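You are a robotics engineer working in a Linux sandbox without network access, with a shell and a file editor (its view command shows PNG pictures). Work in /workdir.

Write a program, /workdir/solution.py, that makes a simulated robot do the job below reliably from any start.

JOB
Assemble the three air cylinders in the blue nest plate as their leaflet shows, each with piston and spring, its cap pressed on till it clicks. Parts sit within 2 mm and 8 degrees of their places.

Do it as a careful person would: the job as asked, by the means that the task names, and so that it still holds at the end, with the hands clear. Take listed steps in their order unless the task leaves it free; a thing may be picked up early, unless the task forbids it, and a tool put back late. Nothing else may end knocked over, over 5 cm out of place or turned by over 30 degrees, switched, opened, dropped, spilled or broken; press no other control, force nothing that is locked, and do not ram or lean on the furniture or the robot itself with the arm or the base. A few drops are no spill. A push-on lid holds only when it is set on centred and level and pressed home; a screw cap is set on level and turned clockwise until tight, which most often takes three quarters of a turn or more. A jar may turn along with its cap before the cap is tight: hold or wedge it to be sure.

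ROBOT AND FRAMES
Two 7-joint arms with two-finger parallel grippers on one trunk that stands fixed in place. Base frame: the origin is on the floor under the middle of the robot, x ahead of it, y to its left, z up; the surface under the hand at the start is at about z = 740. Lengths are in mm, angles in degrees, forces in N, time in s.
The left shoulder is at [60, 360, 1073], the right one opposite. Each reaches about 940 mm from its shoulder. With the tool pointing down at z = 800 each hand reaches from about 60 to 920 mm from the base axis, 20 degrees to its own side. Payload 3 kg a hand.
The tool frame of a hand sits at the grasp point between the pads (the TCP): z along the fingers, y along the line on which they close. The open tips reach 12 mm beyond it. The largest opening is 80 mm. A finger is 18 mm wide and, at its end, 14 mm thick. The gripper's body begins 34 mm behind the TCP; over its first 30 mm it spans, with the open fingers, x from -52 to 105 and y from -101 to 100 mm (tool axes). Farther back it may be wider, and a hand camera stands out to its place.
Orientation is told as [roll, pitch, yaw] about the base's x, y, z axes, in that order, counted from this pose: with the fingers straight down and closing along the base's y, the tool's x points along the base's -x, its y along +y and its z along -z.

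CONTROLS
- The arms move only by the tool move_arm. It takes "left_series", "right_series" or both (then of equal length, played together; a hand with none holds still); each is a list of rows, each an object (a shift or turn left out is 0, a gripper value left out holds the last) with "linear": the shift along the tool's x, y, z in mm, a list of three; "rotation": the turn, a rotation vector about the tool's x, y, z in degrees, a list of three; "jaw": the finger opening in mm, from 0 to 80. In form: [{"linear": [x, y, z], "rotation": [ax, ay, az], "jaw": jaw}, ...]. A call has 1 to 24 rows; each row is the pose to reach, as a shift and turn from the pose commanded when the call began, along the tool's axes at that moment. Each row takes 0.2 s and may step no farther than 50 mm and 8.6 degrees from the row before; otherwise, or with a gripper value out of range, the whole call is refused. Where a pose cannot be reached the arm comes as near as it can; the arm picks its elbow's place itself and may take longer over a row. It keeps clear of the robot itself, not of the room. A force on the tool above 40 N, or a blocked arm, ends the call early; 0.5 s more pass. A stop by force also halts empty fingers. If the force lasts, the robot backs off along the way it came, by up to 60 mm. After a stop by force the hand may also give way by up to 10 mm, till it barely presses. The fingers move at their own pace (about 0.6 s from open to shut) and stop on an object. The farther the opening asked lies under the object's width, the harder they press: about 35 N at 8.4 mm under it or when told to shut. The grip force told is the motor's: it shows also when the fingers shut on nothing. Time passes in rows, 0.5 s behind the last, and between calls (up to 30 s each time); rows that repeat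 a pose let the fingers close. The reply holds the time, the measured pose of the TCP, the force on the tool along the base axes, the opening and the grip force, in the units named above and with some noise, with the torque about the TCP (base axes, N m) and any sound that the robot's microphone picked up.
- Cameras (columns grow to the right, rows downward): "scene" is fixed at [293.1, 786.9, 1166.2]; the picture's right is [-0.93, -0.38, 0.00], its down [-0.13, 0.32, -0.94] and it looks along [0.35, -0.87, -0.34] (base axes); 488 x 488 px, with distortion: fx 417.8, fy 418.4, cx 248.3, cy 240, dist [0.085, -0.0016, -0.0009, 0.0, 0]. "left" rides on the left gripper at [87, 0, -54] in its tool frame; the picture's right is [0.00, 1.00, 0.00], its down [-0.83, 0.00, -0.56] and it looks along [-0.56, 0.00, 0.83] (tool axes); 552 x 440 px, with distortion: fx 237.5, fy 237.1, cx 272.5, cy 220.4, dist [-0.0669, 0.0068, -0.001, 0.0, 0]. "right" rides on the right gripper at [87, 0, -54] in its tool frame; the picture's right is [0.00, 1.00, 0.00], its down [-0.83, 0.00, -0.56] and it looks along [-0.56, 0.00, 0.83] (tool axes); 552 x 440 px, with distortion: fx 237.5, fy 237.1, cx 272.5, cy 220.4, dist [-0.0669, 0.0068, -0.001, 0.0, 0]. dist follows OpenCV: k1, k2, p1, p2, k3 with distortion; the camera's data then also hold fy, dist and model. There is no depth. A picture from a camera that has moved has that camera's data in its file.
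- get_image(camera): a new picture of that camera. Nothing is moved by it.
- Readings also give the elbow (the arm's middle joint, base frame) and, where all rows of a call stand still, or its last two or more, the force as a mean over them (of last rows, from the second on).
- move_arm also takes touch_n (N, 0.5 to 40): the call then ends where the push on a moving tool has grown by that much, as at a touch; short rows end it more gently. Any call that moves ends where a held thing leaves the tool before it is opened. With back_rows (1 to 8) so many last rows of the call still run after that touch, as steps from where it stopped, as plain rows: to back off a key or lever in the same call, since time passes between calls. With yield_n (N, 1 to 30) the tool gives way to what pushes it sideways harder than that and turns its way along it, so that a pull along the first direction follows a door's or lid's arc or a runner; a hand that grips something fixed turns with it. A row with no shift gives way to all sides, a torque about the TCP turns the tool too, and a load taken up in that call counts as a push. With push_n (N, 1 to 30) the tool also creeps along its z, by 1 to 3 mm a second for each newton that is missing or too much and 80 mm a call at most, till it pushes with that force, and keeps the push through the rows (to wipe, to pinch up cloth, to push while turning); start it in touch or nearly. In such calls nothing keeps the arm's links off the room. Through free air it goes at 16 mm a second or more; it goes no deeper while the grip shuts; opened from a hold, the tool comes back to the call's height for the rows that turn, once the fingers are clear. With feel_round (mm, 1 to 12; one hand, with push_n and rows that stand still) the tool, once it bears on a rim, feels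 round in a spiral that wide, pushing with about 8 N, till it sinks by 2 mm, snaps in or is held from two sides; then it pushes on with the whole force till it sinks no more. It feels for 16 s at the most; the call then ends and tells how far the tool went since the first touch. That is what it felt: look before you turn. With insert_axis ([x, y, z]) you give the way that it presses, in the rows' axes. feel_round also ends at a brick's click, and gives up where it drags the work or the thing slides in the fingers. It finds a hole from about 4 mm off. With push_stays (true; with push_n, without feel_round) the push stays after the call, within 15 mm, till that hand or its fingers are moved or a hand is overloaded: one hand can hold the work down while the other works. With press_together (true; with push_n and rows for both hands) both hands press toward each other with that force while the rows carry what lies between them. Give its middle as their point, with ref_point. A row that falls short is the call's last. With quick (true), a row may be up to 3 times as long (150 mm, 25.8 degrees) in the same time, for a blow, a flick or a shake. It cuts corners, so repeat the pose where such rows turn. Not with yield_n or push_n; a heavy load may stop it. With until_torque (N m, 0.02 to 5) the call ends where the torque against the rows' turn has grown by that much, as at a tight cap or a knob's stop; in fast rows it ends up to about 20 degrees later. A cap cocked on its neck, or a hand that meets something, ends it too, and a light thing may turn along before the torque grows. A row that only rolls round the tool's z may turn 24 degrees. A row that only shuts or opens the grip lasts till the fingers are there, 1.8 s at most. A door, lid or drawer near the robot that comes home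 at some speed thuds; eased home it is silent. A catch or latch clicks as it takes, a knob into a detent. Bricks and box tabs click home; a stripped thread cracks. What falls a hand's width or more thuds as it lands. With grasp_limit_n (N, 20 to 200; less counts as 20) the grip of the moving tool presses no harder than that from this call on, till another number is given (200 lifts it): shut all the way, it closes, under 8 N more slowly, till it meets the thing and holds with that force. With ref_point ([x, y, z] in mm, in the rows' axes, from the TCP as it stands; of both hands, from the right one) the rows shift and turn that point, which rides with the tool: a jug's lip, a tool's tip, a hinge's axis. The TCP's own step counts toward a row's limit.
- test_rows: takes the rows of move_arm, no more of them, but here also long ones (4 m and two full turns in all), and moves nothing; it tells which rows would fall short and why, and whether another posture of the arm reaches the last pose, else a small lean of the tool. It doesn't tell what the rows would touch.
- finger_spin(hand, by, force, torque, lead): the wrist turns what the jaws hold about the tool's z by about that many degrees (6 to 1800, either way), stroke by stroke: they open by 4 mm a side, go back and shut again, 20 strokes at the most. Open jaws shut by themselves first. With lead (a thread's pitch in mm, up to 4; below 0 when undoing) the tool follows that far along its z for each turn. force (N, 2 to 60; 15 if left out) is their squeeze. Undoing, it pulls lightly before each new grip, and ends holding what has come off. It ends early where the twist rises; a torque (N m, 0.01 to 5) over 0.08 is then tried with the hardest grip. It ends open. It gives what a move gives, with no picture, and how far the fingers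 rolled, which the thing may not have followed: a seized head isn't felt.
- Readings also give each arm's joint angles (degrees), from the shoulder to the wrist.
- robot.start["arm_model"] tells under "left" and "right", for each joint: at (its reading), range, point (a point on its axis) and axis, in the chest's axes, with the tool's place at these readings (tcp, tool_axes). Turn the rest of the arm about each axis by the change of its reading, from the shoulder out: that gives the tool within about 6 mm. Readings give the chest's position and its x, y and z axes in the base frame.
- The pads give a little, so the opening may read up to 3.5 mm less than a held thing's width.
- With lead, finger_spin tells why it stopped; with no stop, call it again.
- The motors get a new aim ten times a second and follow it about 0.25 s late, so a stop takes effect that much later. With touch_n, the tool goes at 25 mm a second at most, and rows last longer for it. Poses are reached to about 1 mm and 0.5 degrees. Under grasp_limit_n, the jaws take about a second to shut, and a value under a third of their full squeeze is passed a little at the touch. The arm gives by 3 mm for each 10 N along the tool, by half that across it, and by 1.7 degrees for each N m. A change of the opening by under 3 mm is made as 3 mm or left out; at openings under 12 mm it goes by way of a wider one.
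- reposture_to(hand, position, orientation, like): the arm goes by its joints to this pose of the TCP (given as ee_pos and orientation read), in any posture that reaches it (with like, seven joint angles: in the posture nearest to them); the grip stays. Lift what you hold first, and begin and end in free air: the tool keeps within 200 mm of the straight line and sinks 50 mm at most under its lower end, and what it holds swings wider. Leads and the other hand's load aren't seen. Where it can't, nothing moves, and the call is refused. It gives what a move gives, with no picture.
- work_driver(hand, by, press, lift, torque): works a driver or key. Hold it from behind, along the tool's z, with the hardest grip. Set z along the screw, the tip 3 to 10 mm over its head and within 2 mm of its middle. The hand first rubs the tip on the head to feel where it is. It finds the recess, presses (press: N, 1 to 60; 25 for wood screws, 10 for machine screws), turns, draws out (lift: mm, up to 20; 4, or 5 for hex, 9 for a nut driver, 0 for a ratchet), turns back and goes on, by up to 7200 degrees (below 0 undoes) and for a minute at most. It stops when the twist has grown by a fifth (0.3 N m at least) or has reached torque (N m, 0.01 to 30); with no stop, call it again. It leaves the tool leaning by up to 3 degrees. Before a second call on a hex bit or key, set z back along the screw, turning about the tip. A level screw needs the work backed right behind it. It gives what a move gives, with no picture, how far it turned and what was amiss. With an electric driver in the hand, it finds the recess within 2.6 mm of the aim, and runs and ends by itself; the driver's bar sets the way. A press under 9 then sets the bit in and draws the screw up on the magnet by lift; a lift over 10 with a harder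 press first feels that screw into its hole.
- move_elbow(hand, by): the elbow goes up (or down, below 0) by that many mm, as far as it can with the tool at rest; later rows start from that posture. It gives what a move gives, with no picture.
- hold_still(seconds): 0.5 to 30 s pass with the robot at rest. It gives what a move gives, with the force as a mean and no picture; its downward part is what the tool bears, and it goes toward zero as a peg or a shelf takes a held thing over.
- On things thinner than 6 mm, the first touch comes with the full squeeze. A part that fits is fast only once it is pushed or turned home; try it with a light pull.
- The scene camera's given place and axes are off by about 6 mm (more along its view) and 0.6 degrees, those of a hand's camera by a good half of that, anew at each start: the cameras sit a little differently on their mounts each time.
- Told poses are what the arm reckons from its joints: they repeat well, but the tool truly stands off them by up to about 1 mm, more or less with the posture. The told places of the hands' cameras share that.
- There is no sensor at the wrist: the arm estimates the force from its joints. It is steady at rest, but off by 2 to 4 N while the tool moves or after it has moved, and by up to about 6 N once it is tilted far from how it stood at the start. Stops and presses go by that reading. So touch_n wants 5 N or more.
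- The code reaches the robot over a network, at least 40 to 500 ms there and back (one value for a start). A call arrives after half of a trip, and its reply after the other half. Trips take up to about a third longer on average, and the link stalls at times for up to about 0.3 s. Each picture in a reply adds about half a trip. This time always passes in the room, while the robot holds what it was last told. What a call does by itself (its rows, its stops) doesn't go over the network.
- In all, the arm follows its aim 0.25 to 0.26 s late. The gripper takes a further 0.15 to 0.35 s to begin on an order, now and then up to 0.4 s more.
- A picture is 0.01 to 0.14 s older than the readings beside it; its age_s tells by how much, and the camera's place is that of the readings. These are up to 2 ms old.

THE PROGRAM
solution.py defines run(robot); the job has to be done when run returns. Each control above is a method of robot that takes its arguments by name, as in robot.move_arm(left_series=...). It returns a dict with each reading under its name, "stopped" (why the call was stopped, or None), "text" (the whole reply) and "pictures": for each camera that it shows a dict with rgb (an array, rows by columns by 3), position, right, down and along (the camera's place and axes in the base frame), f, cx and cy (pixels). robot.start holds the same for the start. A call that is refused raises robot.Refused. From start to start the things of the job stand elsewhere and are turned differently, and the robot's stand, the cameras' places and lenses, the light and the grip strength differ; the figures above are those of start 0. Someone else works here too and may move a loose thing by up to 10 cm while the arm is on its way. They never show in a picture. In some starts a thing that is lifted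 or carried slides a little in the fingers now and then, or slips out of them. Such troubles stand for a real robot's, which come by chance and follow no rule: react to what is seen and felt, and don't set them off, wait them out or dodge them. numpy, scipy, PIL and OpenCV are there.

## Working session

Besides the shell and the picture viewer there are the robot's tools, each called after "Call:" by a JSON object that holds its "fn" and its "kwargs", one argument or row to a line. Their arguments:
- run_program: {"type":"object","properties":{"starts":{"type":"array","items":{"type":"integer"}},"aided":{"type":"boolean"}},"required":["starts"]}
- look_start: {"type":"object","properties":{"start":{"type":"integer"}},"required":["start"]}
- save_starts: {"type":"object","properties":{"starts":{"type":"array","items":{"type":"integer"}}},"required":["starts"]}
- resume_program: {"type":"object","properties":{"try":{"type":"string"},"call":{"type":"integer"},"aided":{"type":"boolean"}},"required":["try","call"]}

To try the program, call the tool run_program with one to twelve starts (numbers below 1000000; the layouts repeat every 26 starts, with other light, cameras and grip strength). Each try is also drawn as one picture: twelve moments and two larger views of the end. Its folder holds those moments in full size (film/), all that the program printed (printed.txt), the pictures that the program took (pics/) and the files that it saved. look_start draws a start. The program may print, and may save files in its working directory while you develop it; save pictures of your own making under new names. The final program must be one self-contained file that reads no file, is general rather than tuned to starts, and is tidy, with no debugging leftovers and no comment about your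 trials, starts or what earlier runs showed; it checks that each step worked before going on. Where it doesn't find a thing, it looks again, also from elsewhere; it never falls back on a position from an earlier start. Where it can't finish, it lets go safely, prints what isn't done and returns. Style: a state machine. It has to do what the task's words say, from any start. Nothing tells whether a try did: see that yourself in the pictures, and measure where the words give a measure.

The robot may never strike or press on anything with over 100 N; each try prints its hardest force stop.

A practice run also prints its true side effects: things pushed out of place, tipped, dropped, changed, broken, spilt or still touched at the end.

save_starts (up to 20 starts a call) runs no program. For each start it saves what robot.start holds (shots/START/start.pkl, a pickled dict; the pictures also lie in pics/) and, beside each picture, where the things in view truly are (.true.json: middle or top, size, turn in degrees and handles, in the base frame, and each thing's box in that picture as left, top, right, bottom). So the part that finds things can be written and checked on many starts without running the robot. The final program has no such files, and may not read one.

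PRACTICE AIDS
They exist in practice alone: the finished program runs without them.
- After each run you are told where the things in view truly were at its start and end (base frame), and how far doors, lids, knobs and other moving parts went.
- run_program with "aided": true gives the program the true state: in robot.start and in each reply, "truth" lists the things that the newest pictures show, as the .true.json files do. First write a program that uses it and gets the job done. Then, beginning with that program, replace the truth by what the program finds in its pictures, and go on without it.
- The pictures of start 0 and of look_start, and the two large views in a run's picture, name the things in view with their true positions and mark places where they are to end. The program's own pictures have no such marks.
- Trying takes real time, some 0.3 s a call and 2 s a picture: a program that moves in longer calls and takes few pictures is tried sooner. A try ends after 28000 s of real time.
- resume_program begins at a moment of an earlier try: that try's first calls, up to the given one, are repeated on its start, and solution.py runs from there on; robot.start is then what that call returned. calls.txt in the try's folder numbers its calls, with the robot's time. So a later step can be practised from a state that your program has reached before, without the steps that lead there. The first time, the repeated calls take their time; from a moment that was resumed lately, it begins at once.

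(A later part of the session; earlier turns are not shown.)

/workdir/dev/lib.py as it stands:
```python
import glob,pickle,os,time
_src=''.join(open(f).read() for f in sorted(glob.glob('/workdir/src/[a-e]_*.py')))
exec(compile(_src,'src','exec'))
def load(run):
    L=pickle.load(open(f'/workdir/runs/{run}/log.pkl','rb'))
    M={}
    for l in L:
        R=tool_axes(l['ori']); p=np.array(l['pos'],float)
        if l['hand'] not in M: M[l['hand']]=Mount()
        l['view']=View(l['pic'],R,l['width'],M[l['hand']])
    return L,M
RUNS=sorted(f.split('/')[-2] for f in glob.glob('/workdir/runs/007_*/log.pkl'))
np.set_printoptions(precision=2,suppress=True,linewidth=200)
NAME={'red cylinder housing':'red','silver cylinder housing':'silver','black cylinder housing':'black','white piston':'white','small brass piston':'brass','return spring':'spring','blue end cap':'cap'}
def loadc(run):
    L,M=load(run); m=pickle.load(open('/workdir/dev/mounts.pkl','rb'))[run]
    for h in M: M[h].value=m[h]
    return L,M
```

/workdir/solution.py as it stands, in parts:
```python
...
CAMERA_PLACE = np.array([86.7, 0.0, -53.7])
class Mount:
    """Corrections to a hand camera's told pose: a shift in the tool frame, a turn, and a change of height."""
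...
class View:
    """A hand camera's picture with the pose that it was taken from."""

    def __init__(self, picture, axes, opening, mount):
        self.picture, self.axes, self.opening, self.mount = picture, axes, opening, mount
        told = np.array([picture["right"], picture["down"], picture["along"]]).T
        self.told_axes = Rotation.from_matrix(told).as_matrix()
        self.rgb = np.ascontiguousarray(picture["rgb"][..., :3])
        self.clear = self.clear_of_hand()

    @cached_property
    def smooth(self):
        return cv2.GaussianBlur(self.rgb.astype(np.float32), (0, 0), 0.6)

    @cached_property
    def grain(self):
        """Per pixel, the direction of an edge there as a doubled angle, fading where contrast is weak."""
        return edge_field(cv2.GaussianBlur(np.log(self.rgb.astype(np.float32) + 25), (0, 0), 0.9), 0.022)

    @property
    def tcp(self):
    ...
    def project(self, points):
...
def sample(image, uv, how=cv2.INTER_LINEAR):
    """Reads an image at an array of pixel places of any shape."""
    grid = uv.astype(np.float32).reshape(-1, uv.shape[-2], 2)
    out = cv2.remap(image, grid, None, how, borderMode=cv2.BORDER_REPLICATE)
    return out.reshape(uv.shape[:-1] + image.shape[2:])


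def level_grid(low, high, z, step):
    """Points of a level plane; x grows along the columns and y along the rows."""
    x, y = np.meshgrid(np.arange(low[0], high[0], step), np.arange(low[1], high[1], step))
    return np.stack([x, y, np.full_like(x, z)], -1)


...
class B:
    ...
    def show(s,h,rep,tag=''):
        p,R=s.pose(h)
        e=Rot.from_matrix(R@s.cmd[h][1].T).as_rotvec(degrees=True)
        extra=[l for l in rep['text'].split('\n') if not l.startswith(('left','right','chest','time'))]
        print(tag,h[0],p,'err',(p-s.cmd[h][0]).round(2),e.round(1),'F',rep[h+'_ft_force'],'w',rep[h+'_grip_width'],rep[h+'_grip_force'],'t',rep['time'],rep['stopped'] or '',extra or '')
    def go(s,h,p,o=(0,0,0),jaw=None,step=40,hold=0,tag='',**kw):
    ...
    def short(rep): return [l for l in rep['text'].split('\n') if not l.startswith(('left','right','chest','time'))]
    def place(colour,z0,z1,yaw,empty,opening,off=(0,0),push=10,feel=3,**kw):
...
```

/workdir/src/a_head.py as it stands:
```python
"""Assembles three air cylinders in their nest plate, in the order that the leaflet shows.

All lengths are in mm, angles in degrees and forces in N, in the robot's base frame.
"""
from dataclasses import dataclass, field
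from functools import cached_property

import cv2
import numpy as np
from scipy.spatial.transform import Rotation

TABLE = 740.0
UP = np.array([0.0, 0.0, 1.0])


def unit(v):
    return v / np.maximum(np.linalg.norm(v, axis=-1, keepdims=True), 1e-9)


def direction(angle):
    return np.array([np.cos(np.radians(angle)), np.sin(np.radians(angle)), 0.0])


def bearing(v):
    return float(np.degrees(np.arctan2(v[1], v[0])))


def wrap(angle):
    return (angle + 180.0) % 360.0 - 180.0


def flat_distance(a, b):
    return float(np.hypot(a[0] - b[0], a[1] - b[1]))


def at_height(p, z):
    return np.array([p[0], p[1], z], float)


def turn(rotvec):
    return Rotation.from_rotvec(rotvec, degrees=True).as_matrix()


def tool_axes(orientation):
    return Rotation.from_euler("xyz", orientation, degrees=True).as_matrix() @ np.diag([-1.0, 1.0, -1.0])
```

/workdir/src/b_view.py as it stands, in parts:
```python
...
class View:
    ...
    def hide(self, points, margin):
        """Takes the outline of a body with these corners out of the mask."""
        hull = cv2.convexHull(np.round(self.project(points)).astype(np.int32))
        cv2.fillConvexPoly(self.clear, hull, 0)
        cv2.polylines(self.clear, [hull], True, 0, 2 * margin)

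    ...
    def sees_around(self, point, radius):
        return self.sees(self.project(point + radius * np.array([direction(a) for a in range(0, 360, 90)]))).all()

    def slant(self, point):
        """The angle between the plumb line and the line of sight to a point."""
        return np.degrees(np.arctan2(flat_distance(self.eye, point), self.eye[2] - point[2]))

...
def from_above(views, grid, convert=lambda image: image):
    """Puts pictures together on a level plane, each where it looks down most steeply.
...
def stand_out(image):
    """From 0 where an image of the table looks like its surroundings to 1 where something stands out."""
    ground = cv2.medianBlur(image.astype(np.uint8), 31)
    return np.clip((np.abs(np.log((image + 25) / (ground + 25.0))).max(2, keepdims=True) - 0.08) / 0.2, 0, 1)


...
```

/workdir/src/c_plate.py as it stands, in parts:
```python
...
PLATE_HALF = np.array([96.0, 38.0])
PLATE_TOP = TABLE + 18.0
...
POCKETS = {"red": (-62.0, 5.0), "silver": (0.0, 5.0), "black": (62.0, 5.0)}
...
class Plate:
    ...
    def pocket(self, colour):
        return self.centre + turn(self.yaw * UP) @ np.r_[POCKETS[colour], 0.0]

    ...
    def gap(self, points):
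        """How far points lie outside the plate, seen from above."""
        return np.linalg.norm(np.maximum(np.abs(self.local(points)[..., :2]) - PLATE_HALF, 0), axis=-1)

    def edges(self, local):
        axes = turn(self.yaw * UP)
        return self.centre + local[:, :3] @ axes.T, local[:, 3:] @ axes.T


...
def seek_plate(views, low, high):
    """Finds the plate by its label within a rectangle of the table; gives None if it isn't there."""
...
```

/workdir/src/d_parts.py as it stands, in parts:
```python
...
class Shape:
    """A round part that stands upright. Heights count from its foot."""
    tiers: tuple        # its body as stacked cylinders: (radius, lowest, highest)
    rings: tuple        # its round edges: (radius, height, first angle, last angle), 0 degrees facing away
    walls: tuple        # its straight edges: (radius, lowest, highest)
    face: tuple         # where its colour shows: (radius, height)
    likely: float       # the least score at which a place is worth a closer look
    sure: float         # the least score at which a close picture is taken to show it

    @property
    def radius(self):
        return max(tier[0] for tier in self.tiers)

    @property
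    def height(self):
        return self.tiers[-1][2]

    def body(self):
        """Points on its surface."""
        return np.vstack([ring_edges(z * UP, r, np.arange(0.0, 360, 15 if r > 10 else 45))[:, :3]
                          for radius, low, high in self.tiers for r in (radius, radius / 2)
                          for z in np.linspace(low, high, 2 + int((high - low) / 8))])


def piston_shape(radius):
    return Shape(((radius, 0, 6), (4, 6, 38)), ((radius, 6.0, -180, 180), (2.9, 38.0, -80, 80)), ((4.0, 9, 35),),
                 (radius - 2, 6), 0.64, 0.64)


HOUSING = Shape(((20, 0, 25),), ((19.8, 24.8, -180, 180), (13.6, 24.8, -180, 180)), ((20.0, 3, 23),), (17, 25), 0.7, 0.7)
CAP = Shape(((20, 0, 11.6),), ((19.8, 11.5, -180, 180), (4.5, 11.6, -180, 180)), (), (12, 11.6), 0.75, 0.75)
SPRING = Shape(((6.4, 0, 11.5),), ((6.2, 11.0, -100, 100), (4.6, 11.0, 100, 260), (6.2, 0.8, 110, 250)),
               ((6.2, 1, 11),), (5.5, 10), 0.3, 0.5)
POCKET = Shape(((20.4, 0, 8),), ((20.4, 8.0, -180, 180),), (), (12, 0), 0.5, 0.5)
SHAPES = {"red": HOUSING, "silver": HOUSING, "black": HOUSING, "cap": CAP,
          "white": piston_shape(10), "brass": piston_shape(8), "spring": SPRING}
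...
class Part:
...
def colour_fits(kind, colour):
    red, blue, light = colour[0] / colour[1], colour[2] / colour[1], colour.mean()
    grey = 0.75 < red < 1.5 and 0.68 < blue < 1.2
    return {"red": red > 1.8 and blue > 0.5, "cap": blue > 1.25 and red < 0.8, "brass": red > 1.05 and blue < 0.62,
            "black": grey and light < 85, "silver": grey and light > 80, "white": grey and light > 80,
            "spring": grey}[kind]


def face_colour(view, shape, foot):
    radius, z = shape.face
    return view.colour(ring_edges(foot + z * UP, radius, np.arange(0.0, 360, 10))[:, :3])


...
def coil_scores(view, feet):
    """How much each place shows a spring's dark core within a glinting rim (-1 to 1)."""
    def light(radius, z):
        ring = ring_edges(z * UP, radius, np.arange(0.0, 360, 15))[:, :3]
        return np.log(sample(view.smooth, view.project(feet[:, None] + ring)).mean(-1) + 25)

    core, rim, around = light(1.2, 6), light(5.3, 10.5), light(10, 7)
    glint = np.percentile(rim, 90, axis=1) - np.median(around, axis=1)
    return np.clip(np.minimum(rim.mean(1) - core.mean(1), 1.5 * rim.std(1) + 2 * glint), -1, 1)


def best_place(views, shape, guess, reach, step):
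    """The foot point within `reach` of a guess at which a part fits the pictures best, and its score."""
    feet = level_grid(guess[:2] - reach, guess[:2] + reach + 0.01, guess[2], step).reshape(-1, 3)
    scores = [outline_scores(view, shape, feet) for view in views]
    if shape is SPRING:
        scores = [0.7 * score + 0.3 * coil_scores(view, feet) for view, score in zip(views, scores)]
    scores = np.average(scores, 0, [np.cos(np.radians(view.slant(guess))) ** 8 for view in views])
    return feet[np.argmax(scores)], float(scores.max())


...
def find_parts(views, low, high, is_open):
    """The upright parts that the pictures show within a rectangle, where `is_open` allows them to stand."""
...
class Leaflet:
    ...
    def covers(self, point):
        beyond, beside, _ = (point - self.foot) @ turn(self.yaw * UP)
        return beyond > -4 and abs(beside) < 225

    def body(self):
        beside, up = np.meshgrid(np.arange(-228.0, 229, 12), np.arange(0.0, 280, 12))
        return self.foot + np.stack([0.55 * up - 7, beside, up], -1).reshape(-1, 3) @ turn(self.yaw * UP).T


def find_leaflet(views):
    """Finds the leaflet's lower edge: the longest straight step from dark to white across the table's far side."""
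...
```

```bash
cd /workdir; python3 - <<'EOF'
s=open('src/d_parts.py').read()
s=s.replace("1.5 * rim.std(1) + 2 * glint), -1, 1)","4 * glint - 0.2), -1, 1)").replace("0.7 * score + 0.3 * coil_scores","0.6 * score + 0.4 * coil_scores")
s=s.replace('''        beside, up = np.meshgrid(np.arange(-228.0, 229, 12), np.arange(0.0, 280, 12))
        return self.foot + np.stack([0.55 * up - 7, beside, up], -1).reshape(-1, 3) @ turn(self.yaw * UP).T
''','''        """Points on its face; higher up they go on to both sides, where more may stand in the same row."""
        points = [(0.55 * up - 7, beside, up) for up in range(0, 280, 14) for beside in range(-700, 701, 14)
                  if abs(beside) < 230 or up > 110]
        return self.foot + np.array(points) @ turn(self.yaw * UP).T
''')
s=s.replace('''    face: tuple         # where its colour shows: (radius, height)
    likely: float       # the least score at which a place is worth a closer look
    sure: float         # the least score at which a close picture is taken to show it
''','''    face: tuple         # where its colour shows: (radius, height)
    likely: float       # the least score at which a picture may be showing it
    tips: float = 0.0   # how far down the fingertips reach when they hold it
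''').replace("0.64, 0.64)","0.64, 25.0)").replace("0.7, 0.7)","0.7, 11.5)").replace("0.75, 0.75)","0.75, 6.0)").replace("0.3, 0.5)","0.3, 4.5)").replace("0.5, 0.5)","0.5)")
s=s.replace('''    def body(self):
        """Points on its surface."""''','''    @property
    def width(self):
        """Its width where it is held."""
        return 2.0 * self.tiers[-1][0]

    @cached_property
    def body(self):
        """Points on its surface."""''').replace("    def body(self):\n        \"\"\"Points on its face","    @cached_property\n    def body(self):\n        \"\"\"Points on its face")
open('src/d_parts.py','w').write(s)
s=open('src/c_plate.py').read()
s=s.replace('''    def edges(self, local):''','''    @property
    def body(self):
        return self.centre + level_grid(-PLATE_HALF, PLATE_HALF + 1, 0.0, 4.0).reshape(-1, 3) @ turn(self.yaw * UP).T

    def edges(self, local):''')
open('src/c_plate.py','w').write(s)
EOF
cat > src/e_hand.py <<'EOF'


# ---------------------------------------------------------------- the hands

class Slipped(Exception):
    """The part that a hand held has left it."""


class Blocked(Exception):
    """A hand did not get where it was sent."""


@dataclass(frozen=True, eq=False)
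class Pose:
    """A tool pose. The camera trails behind the bearing `yaw`; the fingers lean ahead by `lean`."""
    position: np.ndarray
    yaw: float
    lean: float = 0.0

    @cached_property
    def axes(self):
        return tool_axes((0.0, -self.lean, self.yaw))

    def moved(self, shift):
        return Pose(self.position + shift, self.yaw, self.lean)

    def raised(self, z):
        return self.moved(max(z - self.position[2], 0.0) * UP)

    def toward(self, other, share):
        return Pose(self.position + share * (other.position - self.position),
                    self.yaw + share * (other.yaw - self.yaw), self.lean + share * (other.lean - self.lean))

    def clearance(self, opening, points):
        """The least distance between the hand and these points."""
        pad = opening / 2
        boxes = np.array([[(-10, pad, -8), (10, pad + 16, 12)],         # fingertips
                          [(-11, pad, -34), (11, pad + 27, -8)],        # finger roots
                          [(-32, 0, -110), (32, 102, -34)],             # body
                          [(-52, 0, -110), (0, 50, -34)],               # its back
                          [(0, 0, -110), (108, 20, -45)],               # camera
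                          [(-70, 0, -300), (70, 90, -110)]])            # wrist
        local = (points - self.position) @ self.axes
        local[:, 1] = np.abs(local[:, 1])
        local = local[np.all(np.abs(local[:, :2]) < 150, 1)]
        gaps = np.maximum(boxes[:, None, 0] - local, local - boxes[:, None, 1]).clip(0)
        return np.linalg.norm(gaps, axis=-1).min(initial=40.0)


class Hand:
    """One arm with its gripper and camera. Places are told as its camera reckons them."""

    def __init__(self, robot, side):
        self.robot, self.side = robot, side
        self.shoulder = np.array([60.0, 360.0 if side == "left" else -360.0, 1073.0])
        self.park = Pose(np.array([330.0, self.shoulder[1] * 560 / 360, 960.0]), 0.0)
        self.mount = Mount()
        self.reply = robot.start
        self.bias = np.zeros(3)
        self.load = None
        self.clicked = False
        self.aim, self.aim_axes = self.position, self.axes
        self.pose = Pose(self.position, self.read("orientation")[2], -self.read("orientation")[1])

    def read(self, name):
        return np.array(self.reply[f"{self.side}_{name}"], float)

    @property
    def position(self):
        return self.read("ee_pos") + self.bias

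    @property
    def axes(self):
        return tool_axes(self.read("orientation"))

    @property
    def opening(self):
        return float(self.read("grip_width"))

    @property
    def foot(self):
        """Where the foot of the held part is."""
        return self.position + self.axes @ self.load.grip

    def facing(self, point):
        return bearing(point - self.shoulder)

    def reaches(self, pose):
        """Whether the wrist stays within the arm's length and its last joint within range."""
        flange = self.shoulder - (pose.position - 210 * pose.axes[:, 2])
        along = flange @ pose.axes[:, 2]
        stretch = np.hypot(along, np.linalg.norm(flange - along * pose.axes[:, 2]) - 88)
        return stretch < 708 and abs(pose.yaw - self.facing(pose.position)) < 101 and abs(pose.yaw) < 130

    def send(self, rows, **options):
        self.reply = self.robot.move_arm(**{f"{self.side}_series": rows}, **options)
        heard = [line for line in self.reply["text"].splitlines() if line.startswith("heard")]
        self.clicked |= any(word in line for line in heard for word in ("snap", "click"))
        if self.load and self.opening < self.load.width - 3.5:
            raise Slipped
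        return not self.reply["stopped"]

    def move(self, goal, stride=35.0, rests=1, **options):
        """Goes straight to a pose; gives False if a touch ended the move early."""
        start = Pose(self.aim, self.pose.yaw, self.pose.lean)
        turning = np.hypot(goal.yaw - start.yaw, goal.lean - start.lean)
        count = int(max(np.linalg.norm(goal.position - start.position) / stride, turning / 7.0)) + 1
        way = [start.toward(goal, (k + 1) / count) for k in range(count)] + [goal] * rests
        for first in range(0, len(way), 24):
            poses = way[first:first + 24]
            rows = [{"linear": ((pose.position - self.aim) @ self.aim_axes).tolist(),
                     "rotation": Rotation.from_matrix(self.aim_axes.T @ pose.axes).as_rotvec(degrees=True).tolist()}
                    for pose in poses]
            through = False
            try:
                through = self.send(rows, **options)
            finally:
                if through:
                    self.pose, self.aim, self.aim_axes = poses[-1], poses[-1].position, poses[-1].axes
                else:
                    self.take_stock()
            if not through:
                return False
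        return True

    def take_stock(self):
        """Takes the measured pose for the commanded one."""
        _, pitch, yaw = self.read("orientation")
        if np.degrees(Rotation.from_matrix(self.aim_axes.T @ self.axes).magnitude()) > 0.8:
            self.aim_axes = self.axes
            self.pose = Pose(self.position, yaw, -pitch)
        self.aim = self.position
        self.pose = Pose(self.aim, self.pose.yaw, self.pose.lean)

    def go(self, goal, **options):
        """Goes through free air to a pose and makes sure that it is there."""
        for _ in range(4):
            self.move(goal, **options)
            twist = np.degrees(Rotation.from_matrix(goal.axes.T @ self.axes).magnitude())
            if np.linalg.norm(self.position - goal.position) < 1.5 and twist < 0.8:
                return
            if np.linalg.norm(self.read("ft_force")) > 20 or "its limit" in (self.reply["stopped"] or ""):
                break
            self.take_stock()
        raise Blocked

    def rise(self, z):
        if self.position[2] < z - 2:
            self.go(self.pose.raised(z), stride=15.0)

    def set_jaws(self, opening):
        self.send([{"jaw": float(opening)}])

    def look(self):
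        picture = self.robot.get_image(camera=self.side)["pictures"][self.side]
        view = View(picture, self.axes, self.opening, self.mount)
        change = view.tcp - self.position
        self.bias, self.aim = self.bias + change, self.aim + change
        return view
EOF
cat > src/f_bench.py <<'EOF'


# ---------------------------------------------------------------- what is on the table

AREA = np.array([290.0, -480.0]), np.array([910.0, 600.0])
SAFE_HEIGHT = TABLE + 60.0
HOUSING_SEAT = PLATE_TOP - 8.0


@dataclass(frozen=True)
class Step:
    """One part's way into one cylinder. Heights are those of the part's foot."""
    colour: str
    kind: str
    gates: tuple        # where it has to pass a rim or a rod's tip
    release: float      # where the fingers let it go
    seat: float         # where it ends up

    def __str__(self):
        return {"white": "piston", "brass": "piston", self.colour: "housing"}.get(self.kind, self.kind)


def leaflet_steps():
    top, floor = HOUSING_SEAT + HOUSING.height, HOUSING_SEAT + 3
    rod_tip = floor + SHAPES["white"].height
    return ([Step(c, c, (PLATE_TOP,), HOUSING_SEAT, HOUSING_SEAT) for c in POCKETS]
            + [Step(c, "brass" if c == "black" else "white", (top - 4,), floor, floor) for c in POCKETS]
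            + [Step(c, "spring", (rod_tip,), top - 2, floor + 6) for c in POCKETS]
            + [Step(c, "cap", (rod_tip, top), top - 3.3, top - 3.5) for c in POCKETS])


def grasp_pose(shape, foot, yaw, lean):
    """The pose in which the pads hold a part that stands at this foot point."""
    depth = shape.height - shape.tips
    pinch = foot + (shape.height - depth / 2 + 4.5 * np.sin(np.radians(abs(lean)))) * UP
    return Pose(pinch - (12 - depth / 2) * Pose(foot, yaw, lean).axes[:, 2], yaw, lean)


class Bench:
    """The plate, the leaflet and the parts, and the poses that keep a hand clear of them."""

    def __init__(self):
        self.plate = self.leaflet = None
        self.parts, self.done = [], []
        self.grid = level_grid(*AREA, TABLE + 3, 1.5)
        self.clutter = np.ones(self.grid.shape[:2], np.float32)

    @property
    def empty_pockets(self):
        return [colour for colour in POCKETS if all(step.colour != colour for step in self.done)]

    def is_open(self, point):
        return self.plate.gap(point) > 4 and not self.leaflet.covers(point)

    def note(self, views, low, high):
        """Takes anew from these pictures what stands within a rectangle."""
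        low, high = np.maximum(low, AREA[0]), np.minimum(high, AREA[1])
        self.parts = [part for part in self.parts if np.any(part.foot[:2] < low) or np.any(part.foot[:2] > high)]
        self.parts += find_parts(views, low, high, self.is_open)
        (c0, r0), (c1, r1) = (np.round((corner - AREA[0]) / 1.5).astype(int) for corner in (low, high))
        self.clutter[r0:r1, c0:c1] = from_above(views, self.grid[r0:r1, c0:c1], stand_out)[..., 0]

    def obstacles(self, but=None):
        """Points on everything that is known, but for one loose part or one cylinder with the plate under it."""
        bodies = [self.leaflet.body] + [part.foot + part.shape.body for part in self.parts if part is not but]
        bodies += [at_height(self.plate.pocket(step.colour), step.seat) + SHAPES[step.kind].body
                   for step in self.done if step.colour != but]
        return np.vstack(bodies + ([] if but in POCKETS else [self.plate.body]))

    def grasp(self, hand, shape, foot, leans, but=None, view=None):
        """The pose with most room for the open hand around a part; None if there is none."""
        opening, obstacles, best = shape.width + 12, self.obstacles(but), []
        for lean in leans:
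            for swing in np.arange(-100.0, 101, 10):
                pose = grasp_pose(shape, foot, hand.facing(foot) + swing, lean)
                room = pose.clearance(opening, obstacles) if hand.reaches(pose) else 0.0
                if room > 2:
                    cost = abs(swing) / 100 + lean / 8 + 4 * max(1 - room / 10, 0)
                    best.append((cost + (3 * self.underfoot(view, pose, opening) if view else 0), pose))
        return min(best, key=lambda choice: choice[0])[1] if best else None

    @staticmethod
    def underfoot(view, pose, opening):
        """How much stands out in a picture where the open fingers would come down (0 to 1)."""
        grid = level_grid((-45, -75), (45, 75), 0.0, 1.5)
        clutter = stand_out(sample(view.smooth, view.project(
            at_height(pose.position, TABLE + 8) + grid @ turn(pose.yaw * UP).T)))[..., 0]
        beside = np.abs(grid[..., 1]) - opening / 2
        return clutter[(np.abs(grid[..., 0]) < 12) & (beside > 0) & (beside < 18)].mean()

    def viewpoint(self, hand, point, z, yaw, lean=0.0, slant=17.0, opening=80.0, swings=True):
        """The pose with the TCP at z or above from which the camera sees a point most nearly at this slant."""
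        choices = []
        for swing in np.arange(-100.0, 101, 10) if swings else [0.0]:
            camera = Pose(point, yaw + swing, lean).axes @ CAMERA_PLACE
            for rise in (0.0, 20.0, 45.0):
                for more in np.arange(0.0, 46.0 - slant, 4.0):
                    back = (z + rise + camera[2] - point[2]) * np.tan(np.radians(slant + more))
                    position = at_height(point - back * direction(yaw + swing) - camera, z + rise)
                    choices.append((more + 0.12 * abs(swing) + 0.15 * rise, Pose(position, yaw + swing, lean)))
        obstacles = self.obstacles()
        obstacles = obstacles[obstacles[:, 2] > SAFE_HEIGHT - 5]
        return next((pose for _, pose in sorted(choices, key=lambda choice: choice[0])
                     if hand.reaches(pose) and pose.clearance(opening, obstacles) > 10), None)

    def bare_spots(self, near):
        """Places on the table with nothing around them, the roomy and the near ones first."""
        room = 1.5 * cv2.distanceTransform((cv2.blur(self.clutter, (5, 5)) < 0.3).astype(np.uint8), cv2.DIST_L2, 5)
        spots, room = self.grid[::10, ::10].reshape(-1, 3) - 3 * UP, room[::10, ::10].ravel()
        room = np.minimum(room + 25, self.plate.gap(spots))
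        for part in self.parts:
            room = np.minimum(room, np.linalg.norm(spots - part.foot, axis=1) - part.shape.radius)
        inside = (spots[:, 0] > 350) & (spots[:, 0] < self.leaflet.foot[0] - 110) & (np.abs(spots[:, 1]) < 380)
        cost = np.linalg.norm(spots[:, :2] - near[:2], axis=1) - 5 * np.minimum(room, 80)
        return [spots[k] for k in np.argsort(cost) if inside[k] and room[k] > 50]
EOF
cat > src/g_job.py <<'EOF'


# ---------------------------------------------------------------- the job

LEANS = (0.0, 8.0, 14.0, 20.0, 25.0)
NUDGES = [np.zeros(3)] + [radius * direction(angle) for radius, count in ((0.7, 6), (1.4, 8))
                          for angle in np.linspace(0, 360, count, endpoint=False)]


@dataclass
class Load:
    """A part in a hand."""
    kind: str
    width: float        # the opening that it was gripped at
    grip: np.ndarray    # its foot in the tool frame
    seen: np.ndarray    # the same, as the hand's camera showed it right after the grasp
    score: float

    @property
    def shape(self):
        return SHAPES[self.kind]


class Job:
    """The state machine. Each state is a method that gives the next state, or None at the end."""

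    def __init__(self, robot):
        self.hands = [Hand(robot, side) for side in ("left", "right")]
        self.hand = self.hands[0]
        self.bench = Bench()
        self.steps = leaflet_steps()
        self.tries = Counter()
        self.views, self.dismissed = [], []
        self.part = self.leans = self.plan = self.target = self.trouble = None

    @property
    def step(self):
        return self.steps[len(self.bench.done)]

    def run(self):
        state = self.survey
        while state:
            try:
                state = state()
            except Slipped:
                state = self.let_go_of_nothing
            except Blocked:
                state = self.back_off

    def worn_out(self, what, limit):
        """Counts a try at the present step; tells whether there have been too many."""
        self.tries[what, len(self.bench.done)] += 1
        return self.tries[what, len(self.bench.done)] > limit

    def fail(self, trouble):
        self.trouble = trouble
        return self.finish

    # -- getting about

    def use(self, hand):
        """Makes this the working hand, with the other one out of its way."""
        for other in self.hands:
            if other is not hand and flat_distance(other.position, other.park.position) > 10:
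                self.hand = other
                self.travel(other.park)
        self.hand = hand

    def carrying_height(self):
        hand = self.hand
        return SAFE_HEIGHT + (hand.position[2] - hand.foot[2] if hand.load else 15.0)

    def travel(self, goal, rests=1):
        """Takes the hand to a pose high above the parts, by a way that keeps off the leaflet."""
        hand, leaflet = self.hand, self.bench.leaflet
        hand.rise(self.carrying_height())
        start, way = hand.pose, [goal]
        if leaflet and any(start.toward(goal, share).clearance(80, leaflet.body) < 5
                           for share in np.linspace(0.1, 0.9, 17)):
            way = [pose.moved(min(leaflet.foot[0] - 130 - pose.position[0], 0) * direction(0))
                   for pose in (start, goal)] + way
        for pose in way:
            hand.go(pose, rests=rests, stride=25.0 if hand.load else 40.0)

    def look_from(self, pose, rests=2):
        self.travel(pose, rests)
        return self.hand.look()

    def hide_load(self, view):
        load = self.hand.load
        if load:
            view.hide(view.tcp + view.axes @ load.grip + load.shape.body, 6)
        return view

    def look_over(self, points):
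        """Pictures from high above each of these places that the working hand can get near."""
        hand = self.hand
        poses = [self.bench.viewpoint(hand, at_height(p, TABLE), 885.0, hand.facing(p), slant=6.0) for p in points]
        return [self.hide_load(self.look_from(pose)) for pose in poses if pose]

    def look_around(self, centre):
        return self.look_over([centre + shift for shift in [0 * UP] + [95 * direction(a) for a in (45, 135, 225, 315)]])

    # -- states that find things

    def survey(self):
        """Looks over the whole table and finds the leaflet and the plate."""
        if self.worn_out("survey", 3):
            return self.fail("the nest plate was not found")
        shift = 30.0 * (self.tries["survey", 0] - 1)
        self.views = []
        for hand, lanes in zip(self.hands, ((470, 300, 130), (-380, -210, -40))):
            self.use(hand)
            hand.set_jaws(80)
            for k, y in enumerate(lanes):
                for x in (450, 600, 750)[::-1 if k % 2 else 1]:
                    self.views.append(self.look_from(Pose(np.array([x - shift, y, 890.0 + shift]), 0.0), rests=1))
        self.bench.leaflet = find_leaflet(self.views)
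        self.bench.plate = seek_plate(self.views, *AREA)
        return self.take_bearings if self.bench.plate else self.survey

    def take_bearings(self):
        """Looks at the far side of the table, calibrates both cameras on the plate, and finds the parts."""
        bench, first_seen = self.bench, self.bench.plate
        for hand, lanes in zip(self.hands[::-1], ((-60, -200, -340), (440, 320, 200, 80))):
            self.use(hand)
            self.views += self.look_over([np.array([bench.leaflet.foot[0] - 70, y, TABLE]) for y in lanes])
            if not any(self.calibrate_camera() for _ in range(3)):
                return self.survey
        bench.plate, plate = first_seen, bench.plate
        bench.note(self.views, *AREA)
        bench.plate = plate
        return self.choose

    def calibrate_camera(self):
        hand, bench = self.hand, self.bench
        centre = bench.plate.centre
        ahead = hand.facing(centre)
        stations = ((70, 0, 20, 0, 850), (0, 0, 20, 70, 850), (0, -22, 10, 0, 850), (0, 0, 30, 0, 820),
                    (0, 22, 60, 0, 860), (0, 0, 20, -70, 850), (-70, 0, 20, 0, 850), (0, 0, 40, 0, 890))
        for back in np.arange(0.0, 400, 15):
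            middle = at_height(centre, 0.25 * back) - back * direction(ahead)
            poses = [Pose(middle + turn((ahead + swing) * UP) @ place, np.clip(ahead + swing, -125, 125), lean)
                     for swing, lean, *place in stations]
            if all(hand.reaches(pose) and pose.clearance(80, bench.leaflet.body) > 15 for pose in poses):
                break
        views = [self.look_from(pose) for pose in poses]
        plate = seek_plate(views[-1:], centre[:2] - 120, centre[:2] + 120)
        if plate is None:
            return False
        plate, support = calibrate(views, plate, POCKETS)
        bench.plate = plate
        return np.median(support) > 0.6 and flat_distance(plate.centre, centre) < 30

    def search(self):
        """Looks around the place where a part went missing."""
        if self.worn_out("search", 8):
            return self.fail("a part could not be found")
        centre = at_height(self.target, TABLE)
        views = self.look_around(centre)
        if views:
            self.find_plate_in(views, 120)
            self.bench.note(views, centre[:2] - 135, centre[:2] + 135)
        return self.choose

    def search_everywhere(self):
        """Looks over the whole table again, from other places than before."""
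        if self.worn_out("everywhere", 2):
            return self.fail("a part could not be found")
        shift = 40.0 * (self.tries["everywhere", len(self.bench.done)] - 1)
        views = []
        for hand, lanes in zip(self.hands, ((510, 370, 230, 90), (-430, -300, -170, -40))):
            self.use(hand)
            hand.set_jaws(80)
            views += self.look_over([np.array([x - shift, y - shift, TABLE]) for k, y in enumerate(lanes)
                                     for x in (340, 460, 580, 700, 810)[::-1 if k % 2 else 1]])
        self.find_plate_in(views, 300)
        self.bench.note(views, *AREA)
        self.dismissed = []
        return self.choose

    def find_plate_in(self, views, reach):
        bench = self.bench
        plate = seek_plate(views, bench.plate.centre[:2] - reach, bench.plate.centre[:2] + reach)
        if plate:
            view = min(views, key=lambda view: abs(view.slant(plate.centre) - 10) + 90 * (
                not view.sees_around(plate.centre, 40)))
            bench.plate = fit_plate(view, plate, bench.empty_pockets)[0]
        return plate is not None

    # -- states that fetch a part

    def seat(self):
        return at_height(self.bench.plate.pocket(self.step.colour), self.step.release)

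    def fitting_pose(self, hand, leans):
        return self.bench.grasp(hand, SHAPES[self.step.kind], self.seat(), leans, but=self.step.colour)

    def choose(self):
        """Picks the part and the hand for the next step."""
        bench = self.bench
        if len(bench.done) == len(self.steps):
            return self.finish
        if self.worn_out("step", 20):
            return self.fail("it failed too often")
        choices = []
        for hand in self.hands:
            fitting = self.fitting_pose(hand, LEANS[:2])
            for part in bench.parts:
                if part.kind != self.step.kind or any(flat_distance(part.foot, p) < 6 for p in self.dismissed):
                    continue
                direct = fitting and bench.grasp(hand, part.shape, part.foot, [fitting.lean], but=part)
                grasp = direct or bench.grasp(hand, part.shape, part.foot, LEANS, but=part)
                if grasp:
                    cost = (300 * (not direct) + 40 * grasp.lean + 60 * (hand is not self.hand)
                            + 0.5 * flat_distance(part.foot, hand.shoulder) + 20000 * max(0.6 - part.score, 0))
                    choices.append((cost, hand, part, [grasp.lean] if direct else LEANS, grasp))
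        if not choices:
            return self.search_everywhere
        _, hand, self.part, self.leans, self.plan = min(choices, key=lambda choice: choice[0])
        self.use(hand)
        return self.inspect_part

    def inspect_part(self):
        """Looks at the chosen part from close by, for its exact place and the best way to take it."""
        hand, bench, part = self.hand, self.bench, self.part
        self.target = part.foot
        for _ in range(2):
            pose = bench.viewpoint(hand, part.foot + part.shape.rings[0][1] * UP, SAFE_HEIGHT + 15, self.plan.yaw)
            if pose is None:
                break
            view = self.look_from(pose)
            foot, score = locate(view, part.shape, part.foot, 7)
            least = part.shape.likely + (0.25 - 0.01 * max(view.slant(foot) - 22, 0)) * (part.kind == "spring")
            if score < least or not colour_fits(part.kind, face_colour(view, part.shape, foot)):
                bench.parts.remove(part)
                self.dismissed.append(part.foot)
                return self.search if part.score > 0.6 else self.choose
            part.foot, part.score = foot, max(score, 0.7)
            plan, self.plan = self.plan, bench.grasp(hand, part.shape, foot, self.leans, but=part, view=view)
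            if self.plan is None:
                return self.choose
            if abs(self.plan.yaw - plan.yaw) < 35:
                break
        return self.grasp

    def lower(self, place, heights, tip=lambda hand: hand.foot):
        """Brings the held part's foot down to each height in turn, steering it onto the plumb line through a place.

        Gives False if something was touched on the way.
        """
        hand = self.hand
        trim = np.zeros(3)
        for z in heights:
            drop = tip(hand)[2] - z
            goal = Pose(hand.aim + at_height(place, z) - tip(hand), hand.pose.yaw, hand.pose.lean)
            if not hand.move(goal, stride=1.5 if drop < 25 else 5.0, rests=1, touch_n=6):
                return False
        return True

    def grasp(self):
        """Takes the part, and notes how it sits in the fingers."""
        hand, part, plan = self.hand, self.part, self.plan
        self.travel(plan.raised(SAFE_HEIGHT + 15))
        hand.set_jaws(part.shape.width + 12)
        z = plan.position[2]
        if not self.lower(plan.position, (z + 5, z + 2, z), lambda hand: hand.position):
            self.bench.parts.remove(part)
            return self.search
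        hand.set_jaws(0)
        view = hand.look()
        seen, score = locate(view, part.shape, part.foot, 3)
        self.bench.parts.remove(part)
        if abs(hand.opening - part.shape.width + 1) > 2.5:
            hand.set_jaws(part.shape.width + 12)
            return self.search
        across = view.axes[:, 1]
        foot = part.foot + across * np.clip((seen - view.tcp) @ across, -0.7, 0.7) - across * (
            (part.foot - view.tcp) @ across)
        hand.load = Load(part.kind, hand.opening, (foot - view.tcp) @ view.axes, (seen - view.tcp) @ view.axes, score)
        hand.rise(self.carrying_height())
        return self.carry

    def sits_as_before(self, view):
        """Whether the held part is still where it was in the fingers."""
        load = self.hand.load
        expected = view.tcp + view.axes @ load.seen
        foot, score = locate(view, load.shape, expected, 5)
        return flat_distance(foot, expected) < 0.8 and score > load.score - 0.25

    def carry(self):
        """Takes the part to the plate, and finds the exact place that it goes to."""
        hand, bench, step = self.hand, self.bench, self.step
        self.plan = self.fitting_pose(hand, [hand.pose.lean]) if hand.pose.lean < LEANS[2] else None
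        seat = at_height(self.seat(), HOUSING_SEAT)
        shape = POCKET if step.kind in POCKETS else HOUSING
        pose = self.plan and bench.viewpoint(hand, seat + shape.height * UP, self.carrying_height(), self.plan.yaw,
                                             self.plan.lean, opening=hand.opening, swings=False)
        if pose is None:
            return self.set_down
        view = self.look_from(pose)
        if not self.sits_as_before(view):
            return self.set_down
        plate, support = fit_plate(self.hide_load(view), bench.plate, bench.empty_pockets)
        if support < 0.5 or flat_distance(plate.pocket(step.colour), seat) > 5:
            return self.follow_plate
        bench.plate = plate
        self.target, score = locate(view, shape, at_height(self.seat(), HOUSING_SEAT), 2)
        return self.insert if score > shape.likely else self.follow_plate

    def follow_plate(self):
        """Looks for the plate, which is not where it was."""
        if self.worn_out("plate", 4):
            return self.fail("the plate or a housing in it was not found again")
        views = self.look_around(self.bench.plate.centre)
        if views:
            self.find_plate_in(views, 150)
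        return self.carry

    def set_down(self):
        """Stands the held part on a bare spot, from which it can be taken afresh and brought to the plate."""
        hand, bench, load = self.hand, self.bench, self.hand.load
        takers = [other for other in self.hands if self.fitting_pose(other, LEANS[:2])] or [hand]
        spots = [spot for spot in bench.bare_spots(hand.position)
                 if flat_distance(spot, hand.shoulder) < 720
                 and any(flat_distance(spot, other.shoulder) < 720 for other in takers)]
        for spot in spots[:40]:
            plan = bench.grasp(hand, load.shape, spot, [hand.pose.lean])
            if plan:
                break
        else:
            return self.fail("there is no free place to set a part down")
        self.travel(plan.raised(self.carrying_height()))
        self.lower(spot, (TABLE + 15, TABLE - 6))
        bench.parts.append(Part(load.kind, at_height(hand.foot, TABLE)))
        self.open_and_rise()
        return self.finish if self.trouble else self.choose

    def open_and_rise(self):
        hand = self.hand
        width, hand.load = hand.load.shape.width, None
        hand.set_jaws(width + 12)
        hand.rise(self.carrying_height())

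    # -- states that fit a part

    def insert(self):
        """Lowers the part into its place, and feels for the opening where it meets a rim."""
        hand, step = self.hand, self.step
        self.travel(hand.pose.moved(at_height(self.target - hand.foot, 0.0)))
        for nudge in NUDGES:
            heights = [gate + above for gate in step.gates for above in (6.0, 3.5, 1.8)
                       if gate + above < hand.foot[2] - 0.5]
            if self.lower(self.target + nudge, heights) and nudge is NUDGES[0]:
                self.hover(hand.look())
            self.lower(self.target + nudge, [step.release - 1.0 * (step.kind != "spring")])
            if hand.foot[2] < step.release + 1.8:
                return self.press if step.kind == "cap" else self.release
            hand.move(hand.pose.moved(7.5 * UP))
        hand.rise(self.carrying_height())
        return self.set_down

    def hover(self, view):
        pass

    def press(self):
        """Presses the cap home with the fingertips, on both sides of the rod, until it clicks."""
        hand = self.hand
        top = at_height(hand.foot, self.step.seat + CAP.height)
        hand.clicked = False
        self.open_and_rise()
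        hand.set_jaws(15)
        for force in (12, 18, 24, 30):
            self.lower(top, [top[2] + 15, top[2] + 13.5], lambda hand: hand.position)
            hand.move(hand.pose.moved(-16 * UP), stride=1.0, touch_n=force)
            hand.move(hand.pose.moved(5 * UP))
            if hand.clicked:
                return self.check
        return self.fail("the cap does not click")

    def release(self):
        self.open_and_rise()
        return self.check

    def check(self):
        """Looks whether the part is in its place."""
        hand, step = self.hand, self.step
        pose = self.bench.viewpoint(hand, at_height(self.target, step.seat + 10), SAFE_HEIGHT + 20, hand.pose.yaw)
        view = self.look_from(pose)
        self.bench.done.append(step)
        return self.choose

    # -- states that deal with trouble

    def let_go_of_nothing(self):
        """The part has slipped out."""
        hand = self.hand
        self.target, hand.load = hand.foot, None
        hand.take_stock()
        hand.rise(self.carrying_height())
        hand.set_jaws(80)
        return self.search

    def back_off(self):
        """The hand has met something, or fell short."""
        if self.worn_out("blocked", 4):
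            return self.report
        hand = self.hand
        hand.take_stock()
        hand.move(hand.pose.moved(40 * UP + 40 * unit(at_height(hand.shoulder - hand.position, 0.0))))
        if self.bench.plate is None or not self.bench.parts and not self.bench.done:
            return self.survey
        return self.set_down if hand.load else self.choose

    def finish(self):
        if self.hand.load and not self.worn_out("last set-down", 1):
            return self.set_down
        self.travel(self.hand.park)
        return self.report

    def report(self):
        left = self.steps[len(self.bench.done):]
        if left:
            print(f"Stopped: {self.trouble or 'the arm is blocked'}. Not fitted: "
                  + ", ".join(f"{step} of the {step.colour} cylinder" for step in left))
        else:
            print("All three cylinders are assembled.")


def run(robot):
    Job(robot).run()
EOF
sed -i 's/^from dataclasses import dataclass, field/from collections import Counter\nfrom dataclasses import dataclass/' src/a_head.py
cat > dev/trace.py <<'EOF'


# ======== development tracing
import pickle, time, traceback
np.set_printoptions(precision=2,suppress=True,linewidth=220)
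LOG=[]; STATE=['']; JOB=[None]; T0=time.time()
def P(*a): print(*a,flush=True)
def _truth(rep,near,r=30):
    return [(t['name'][:9],t['centre'],t['tilt']) for t in (rep.get('truth') or []) if flat_distance(t['centre'],near)<r]
def _look(self):
    rep=self.robot.get_image(camera=self.side); picture=rep['pictures'][self.side]
    class R:
        def get_image(s,camera): return rep
    robot,self.robot=self.robot,R(); b0=self.bias
    view=_look0(self); self.robot=robot
    j=JOB[0]
    LOG.append(dict(tag='%d %s'%(len(j.bench.done),STATE[0]),hand=self.side,pic=picture,pos=self.read('ee_pos'),ori=self.read('orientation'),width=self.opening,truth=rep.get('truth'),mount=self.mount.value.copy(),load=self.load and vars(self.load).copy(),plate=j.bench.plate and (j.bench.plate.centre,j.bench.plate.yaw),target=j.target,bias=self.bias))
    return view
_look0=Hand.look; Hand.look=_look
_send0=Hand.send; NCALL=[0]
def _send(self,rows,**o):
    try: return _send0(self,rows,**o)
    finally:
        r=self.reply; extra=[l for l in r['text'].split('\n') if not l.startswith(('left','right','chest','time','stopped','stops so'))]
        if r['stopped'] or extra or (o.get('touch_n') and STATE[0] in('insert','press')):
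            j=JOB[0]; f=self.foot if self.load else self.position
            P('      call',f-(at_height(j.target,0) if j.target is not None else 0),'F',r[self.side+'_ft_force'],'w',self.opening,o.get('touch_n',''),(r['stopped'] or '').replace('the force on the tool changed by as much as was asked; the commanded pose now lies on the row\'s line, as far along as the tool got','TOUCH')[:200],extra or '')
Hand.send=_send
_locate0=locate
def locate(view,shape,guess,reach):
    f,s=_locate0(view,shape,guess,reach)
    P('    locate#%d'%(len(LOG)-1),[k for k,v in {**SHAPES,'pocket':POCKET}.items() if v is shape][-1:],f,'d',(f-guess)[:2],'score %.2f slant %.0f'%(s,view.slant(f)),'bias',JOB[0].hand.bias); return f,s
_fp0=fit_plate
def fit_plate(view,guess,empty,**k):
    p,s=_fp0(view,guess,empty,**k); P('    plate#%d'%(len(LOG)-1),p.centre-guess.centre,'%.2f support %.2f'%(p.yaw-guess.yaw,s)); return p,s
_cal0=calibrate
def calibrate(views,guess,empty):
    p,s=_cal0(views,guess,empty); P('    cal',views[0].mount.value,p.centre,'%.1f'%p.yaw,s); return p,s
_note0=Bench.note
def _note(self,*a,**k):
    _note0(self,*a,**k); P('    parts',' '.join('%s(%d,%d)%.2f'%(p.kind,*p.foot[:2],p.score) for p in self.parts))
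Bench.note=_note
def _wrap(name):
    f=getattr(Job,name)
    def g(self):
        STATE[0]=name; h=self.hand
        P('[%d] %s %s t=%.0f real=%.0f'%(len(self.bench.done),name,h.side,h.reply['time'],time.time()-T0), ('yaw %.0f lean %.0f'%(self.plan.yaw,self.plan.lean)) if name in('grasp','insert') else '', ('%s %s'%(self.part.kind,self.part.foot[:2])) if name=='inspect_part' else '')
        try: return f(self)
        except (Slipped,Blocked) as e: P('  !!',type(e).__name__,self.hand.position,self.hand.pose.position,self.hand.reply['stopped']); raise
    setattr(Job,name,g)
for _n in STATES: 
    if hasattr(Job,_n): _wrap(_n)
def _hover(self,view):
    h=self.hand; l=h.load; e=view.tcp+view.axes@l.seen
    f,s=_locate0(view,l.shape,e,3); self.hide_load(view)
    sh=POCKET if self.step.kind in POCKETS else HOUSING
    g,s2=_locate0(view,sh,self.target,2)
    P('    hover#%d held'%(len(LOG)-1),((f-e)@view.axes)[:2],'%.2f'%s,'seen-grip',(l.seen-l.grip)[:2],'target',((g-self.target)@view.axes)[:2],'%.2f'%s2,'foot',((h.foot-self.target)@view.axes)[:2],_truth(LOG[-1],self.target,10))
Job.hover=_hover
def run(robot):
    JOB[0]=Job(robot)
    try: JOB[0].run()
    except Exception: traceback.print_exc(); P(traceback.format_exc())
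    pickle.dump(LOG,open('log.pkl','wb'))
EOF
cat > dev/build.sh <<'EOF'
#!/bin/bash
cd /workdir
if [ "$1" = final ]; then cat src/[a-z]_*.py > solution.py; else
{ cat src/[a-z]_*.py; echo; echo "STATES='survey take_bearings search search_everywhere choose inspect_part grasp carry follow_plate set_down insert press release check let_go_of_nothing back_off finish report right_part straighten'.split()"; cat dev/trace.py; [ -n "$1" ] && cat "$1"; } > solution.py; fi
python3 -c "import ast;ast.parse(open('solution.py').read())" && wc -l solution.py
EOF
chmod +x dev/build.sh; dev/build.sh; sed -i 's/\[a-e\]_/[a-g]_/' dev/lib.py; cd dev; python3 -c "from lib import *; print([ (str(s),s.gates,s.release) for s in leaflet_steps()][::3])"
```

```text
1358 solution.py
[('housing', (758.0,), 750.0), ('piston', (771.0,), 753.0), ('spring', (791.0,), 773.0), ('cap', (791.0, 775.0), 771.7)]
```

Call:
{"fn": "run_program", "kwargs": {
  "starts": [8],
  "aided": true
}}

```text
start 8: the program ran to its end; ended at 967 s after 620 calls; force stops 0; side effects: none; picture: runs/010_start8/film.png
truly, at the start (base frame, mm): blue nest plate middle [498.0, 93.0, 749.0], turned 105.0 degrees; red cylinder housing middle [664.0, 268.0, 752.0], turned -67.0 degrees; white piston middle [594.0, 54.0, 759.0], turned 60.0 degrees; return spring middle [591.0, 117.0, 746.0], turned -168.0 degrees; silver cylinder housing middle [562.0, 284.0, 752.0], turned 99.0 degrees; white piston middle [546.0, -76.0, 759.0], turned -54.0 degrees; return spring middle [671.0, 51.0, 746.0], turned -88.0 degrees; black cylinder housing middle [619.0, 174.0, 752.0], turned -7.0 degrees; small brass piston middle [631.0, -56.0, 759.0], turned -110.0 degrees; return spring middle [738.0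, 146.0, 746.0], turned -87.0 degrees; blue end cap middle [749.0, 255.0, 746.0], turned -175.0 degrees; blue end cap middle [768.0, 339.0, 746.0], turned -101.0 degrees; blue end cap middle [404.0, 302.0, 746.0], turned -87.0 degrees; solenoid coil middle [592.0, 456.0, 754.0], turned -85.0 degrees; brass thumb nut middle [528.0, 515.0, 747.0], turned 90.0 degrees; solenoid coil middle [592.0, 514.0, 754.0], turned -102.0 degrees
truly, at the end (base frame, mm): blue nest plate middle [498.0, 93.0, 749.0], turned 105.0 degrees; red cylinder housing middle [509.0, 32.0, 762.0], turned -95.0 degrees; white piston middle [509.0, 32.0, 772.0], turned 53.0 degrees; return spring middle [439.0, -69.0, 746.0], turned 142.0 degrees; silver cylinder housing middle [493.0, 91.0, 762.0], turned 76.0 degrees; white piston middle [492.0, 91.0, 772.0], turned -44.0 degrees; return spring middle [584.0, 82.0, 746.0], turned -95.0 degrees; black cylinder housing middle [477.0, 151.0, 762.0], turned -15.0 degrees; small brass piston middle [477.0, 150.0, 772.0], turned -101.0 degrees; return spring middle [558.0, -75.0, 746.0], turned -110.0 degrees; blue end cap middle [749.0, 255.0, 746.0], turned -175.0 degrees; blue end cap middle [768.0, 339.0, 746.0], turned -101.0 degrees; blue end cap middle [404.0, 302.0, 746.0], turned -87.0 degrees; brass thumb nut middle [528.0, 575.0, 747.0], turned 90.0 degrees; brass thumb nut middle [528.0, 515.0, 747.0], turned 90.0 degrees; solenoid coil middle [592.0, 576.0, 754.0], turned -82.0 degrees
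[3.54 5.56] score 0.36 slant 53 bias [ 0.39 -0.28 -0.99]
[6] set_down left t=885 real=1273  
      call [  0.37   0.41 739.75] F [0.8, -0.5, 0.8] w 11.3 6 stopped in row 13 (left hand): TOUCH 
[6] choose left t=896 real=1280  
[6] inspect_part left t=896 real=1280  spring [665.83 105.13]
    locate#136 ['spring'] [665.85 105.38 740.  ] d [0.02 0.25] score 0.92 slant 16 bias [ 0.36 -0.48 -0.84]
[6] grasp left t=898 real=1282 yaw -23 lean 0 
    locate#137 ['spring'] [663.05 103.08 740.  ] d [-2.8 -2.3] score 0.29 slant 52 bias [ 0.62 -0.24 -1.04]
[6] carry left t=910 real=1289  
    locate#138 ['spring'] [604.82  85.16 800.  ] d [ 0.09 -0.03] score 0.31 slant 52 bias [ 0.41 -0.46 -1.04]
    plate#138 [ 0.07 -0.37  0.26] -0.01 support 0.55
    locate#138 ['black'] [557.22 115.59 750.  ] d [0.12 2.27] score 0.10 slant 15 bias [ 0.41 -0.46 -1.04]
[6] follow_plate left t=911 real=1291  
      call [  1.73 -27.72 868.8 ] F [0.7, 0.2, 0.9] w 0.0  stopped in row 7 (left hand): the held thing left the tool; the commanded pose is now the measured one ['heard: thud']
  !! Slipped [558.88  88.77 885.06] [558.88  88.77 885.06] stopped in row 7 (left hand): the held thing left the tool; the commanded pose is now the measured one
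[6] let_go_of_nothing left t=918 real=1298  
[6] search left t=920 real=1299  
    plate#145 [-0.65 -0.8  -0.13] 0.70 support 0.99
    parts cap(750,256)0.96 cap(405,302)0.95 cap(768,340)0.94 spring(739,147)0.79 spring(575,575)0.46 spring(593,586)0.41 spring(531,566)0.35 spring(594,520)0.32 spring(651,566)0.31
[6] choose left t=930 real=1310  
[6] inspect_part left t=930 real=1310  spring [739.  147.5]
    locate#146 ['spring'] [739.5  148.04 740.  ] d [0.5  0.54] score 0.92 slant 16 bias [ 0.23 -0.6  -1.49]
[6] grasp left t=935 real=1313 yaw -17 lean 0 
    locate#147 ['spring'] [739.   145.42 740.  ] d [-0.51 -2.62] score 0.31 slant 52 bias [ 0.56 -0.41 -0.79]
[6] carry left t=947 real=1321  
    locate#148 ['spring'] [557.64  -5.57 800.22] d [ 1.05 -1.99] score 0.35 slant 53 bias [ 0.52 -0.42 -0.89]
[6] set_down left t=950 real=1325  
      call [-178.1  -222.99  739.8 ] F [1.3, -3.4, 0.7] w 11.3 6 stopped in row 14 (left hand): TOUCH 
[6] choose left t=961 real=1333  
[6] finish left t=961 real=1333  
[6] report left t=967 real=1336  
Stopped: it failed too often. Not fitted: spring of the red cylinder, spring of the silver cylinder, spring of the black cylinder, cap of the red cylinder, cap of the silver cylinder, cap of the black cylinder
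```

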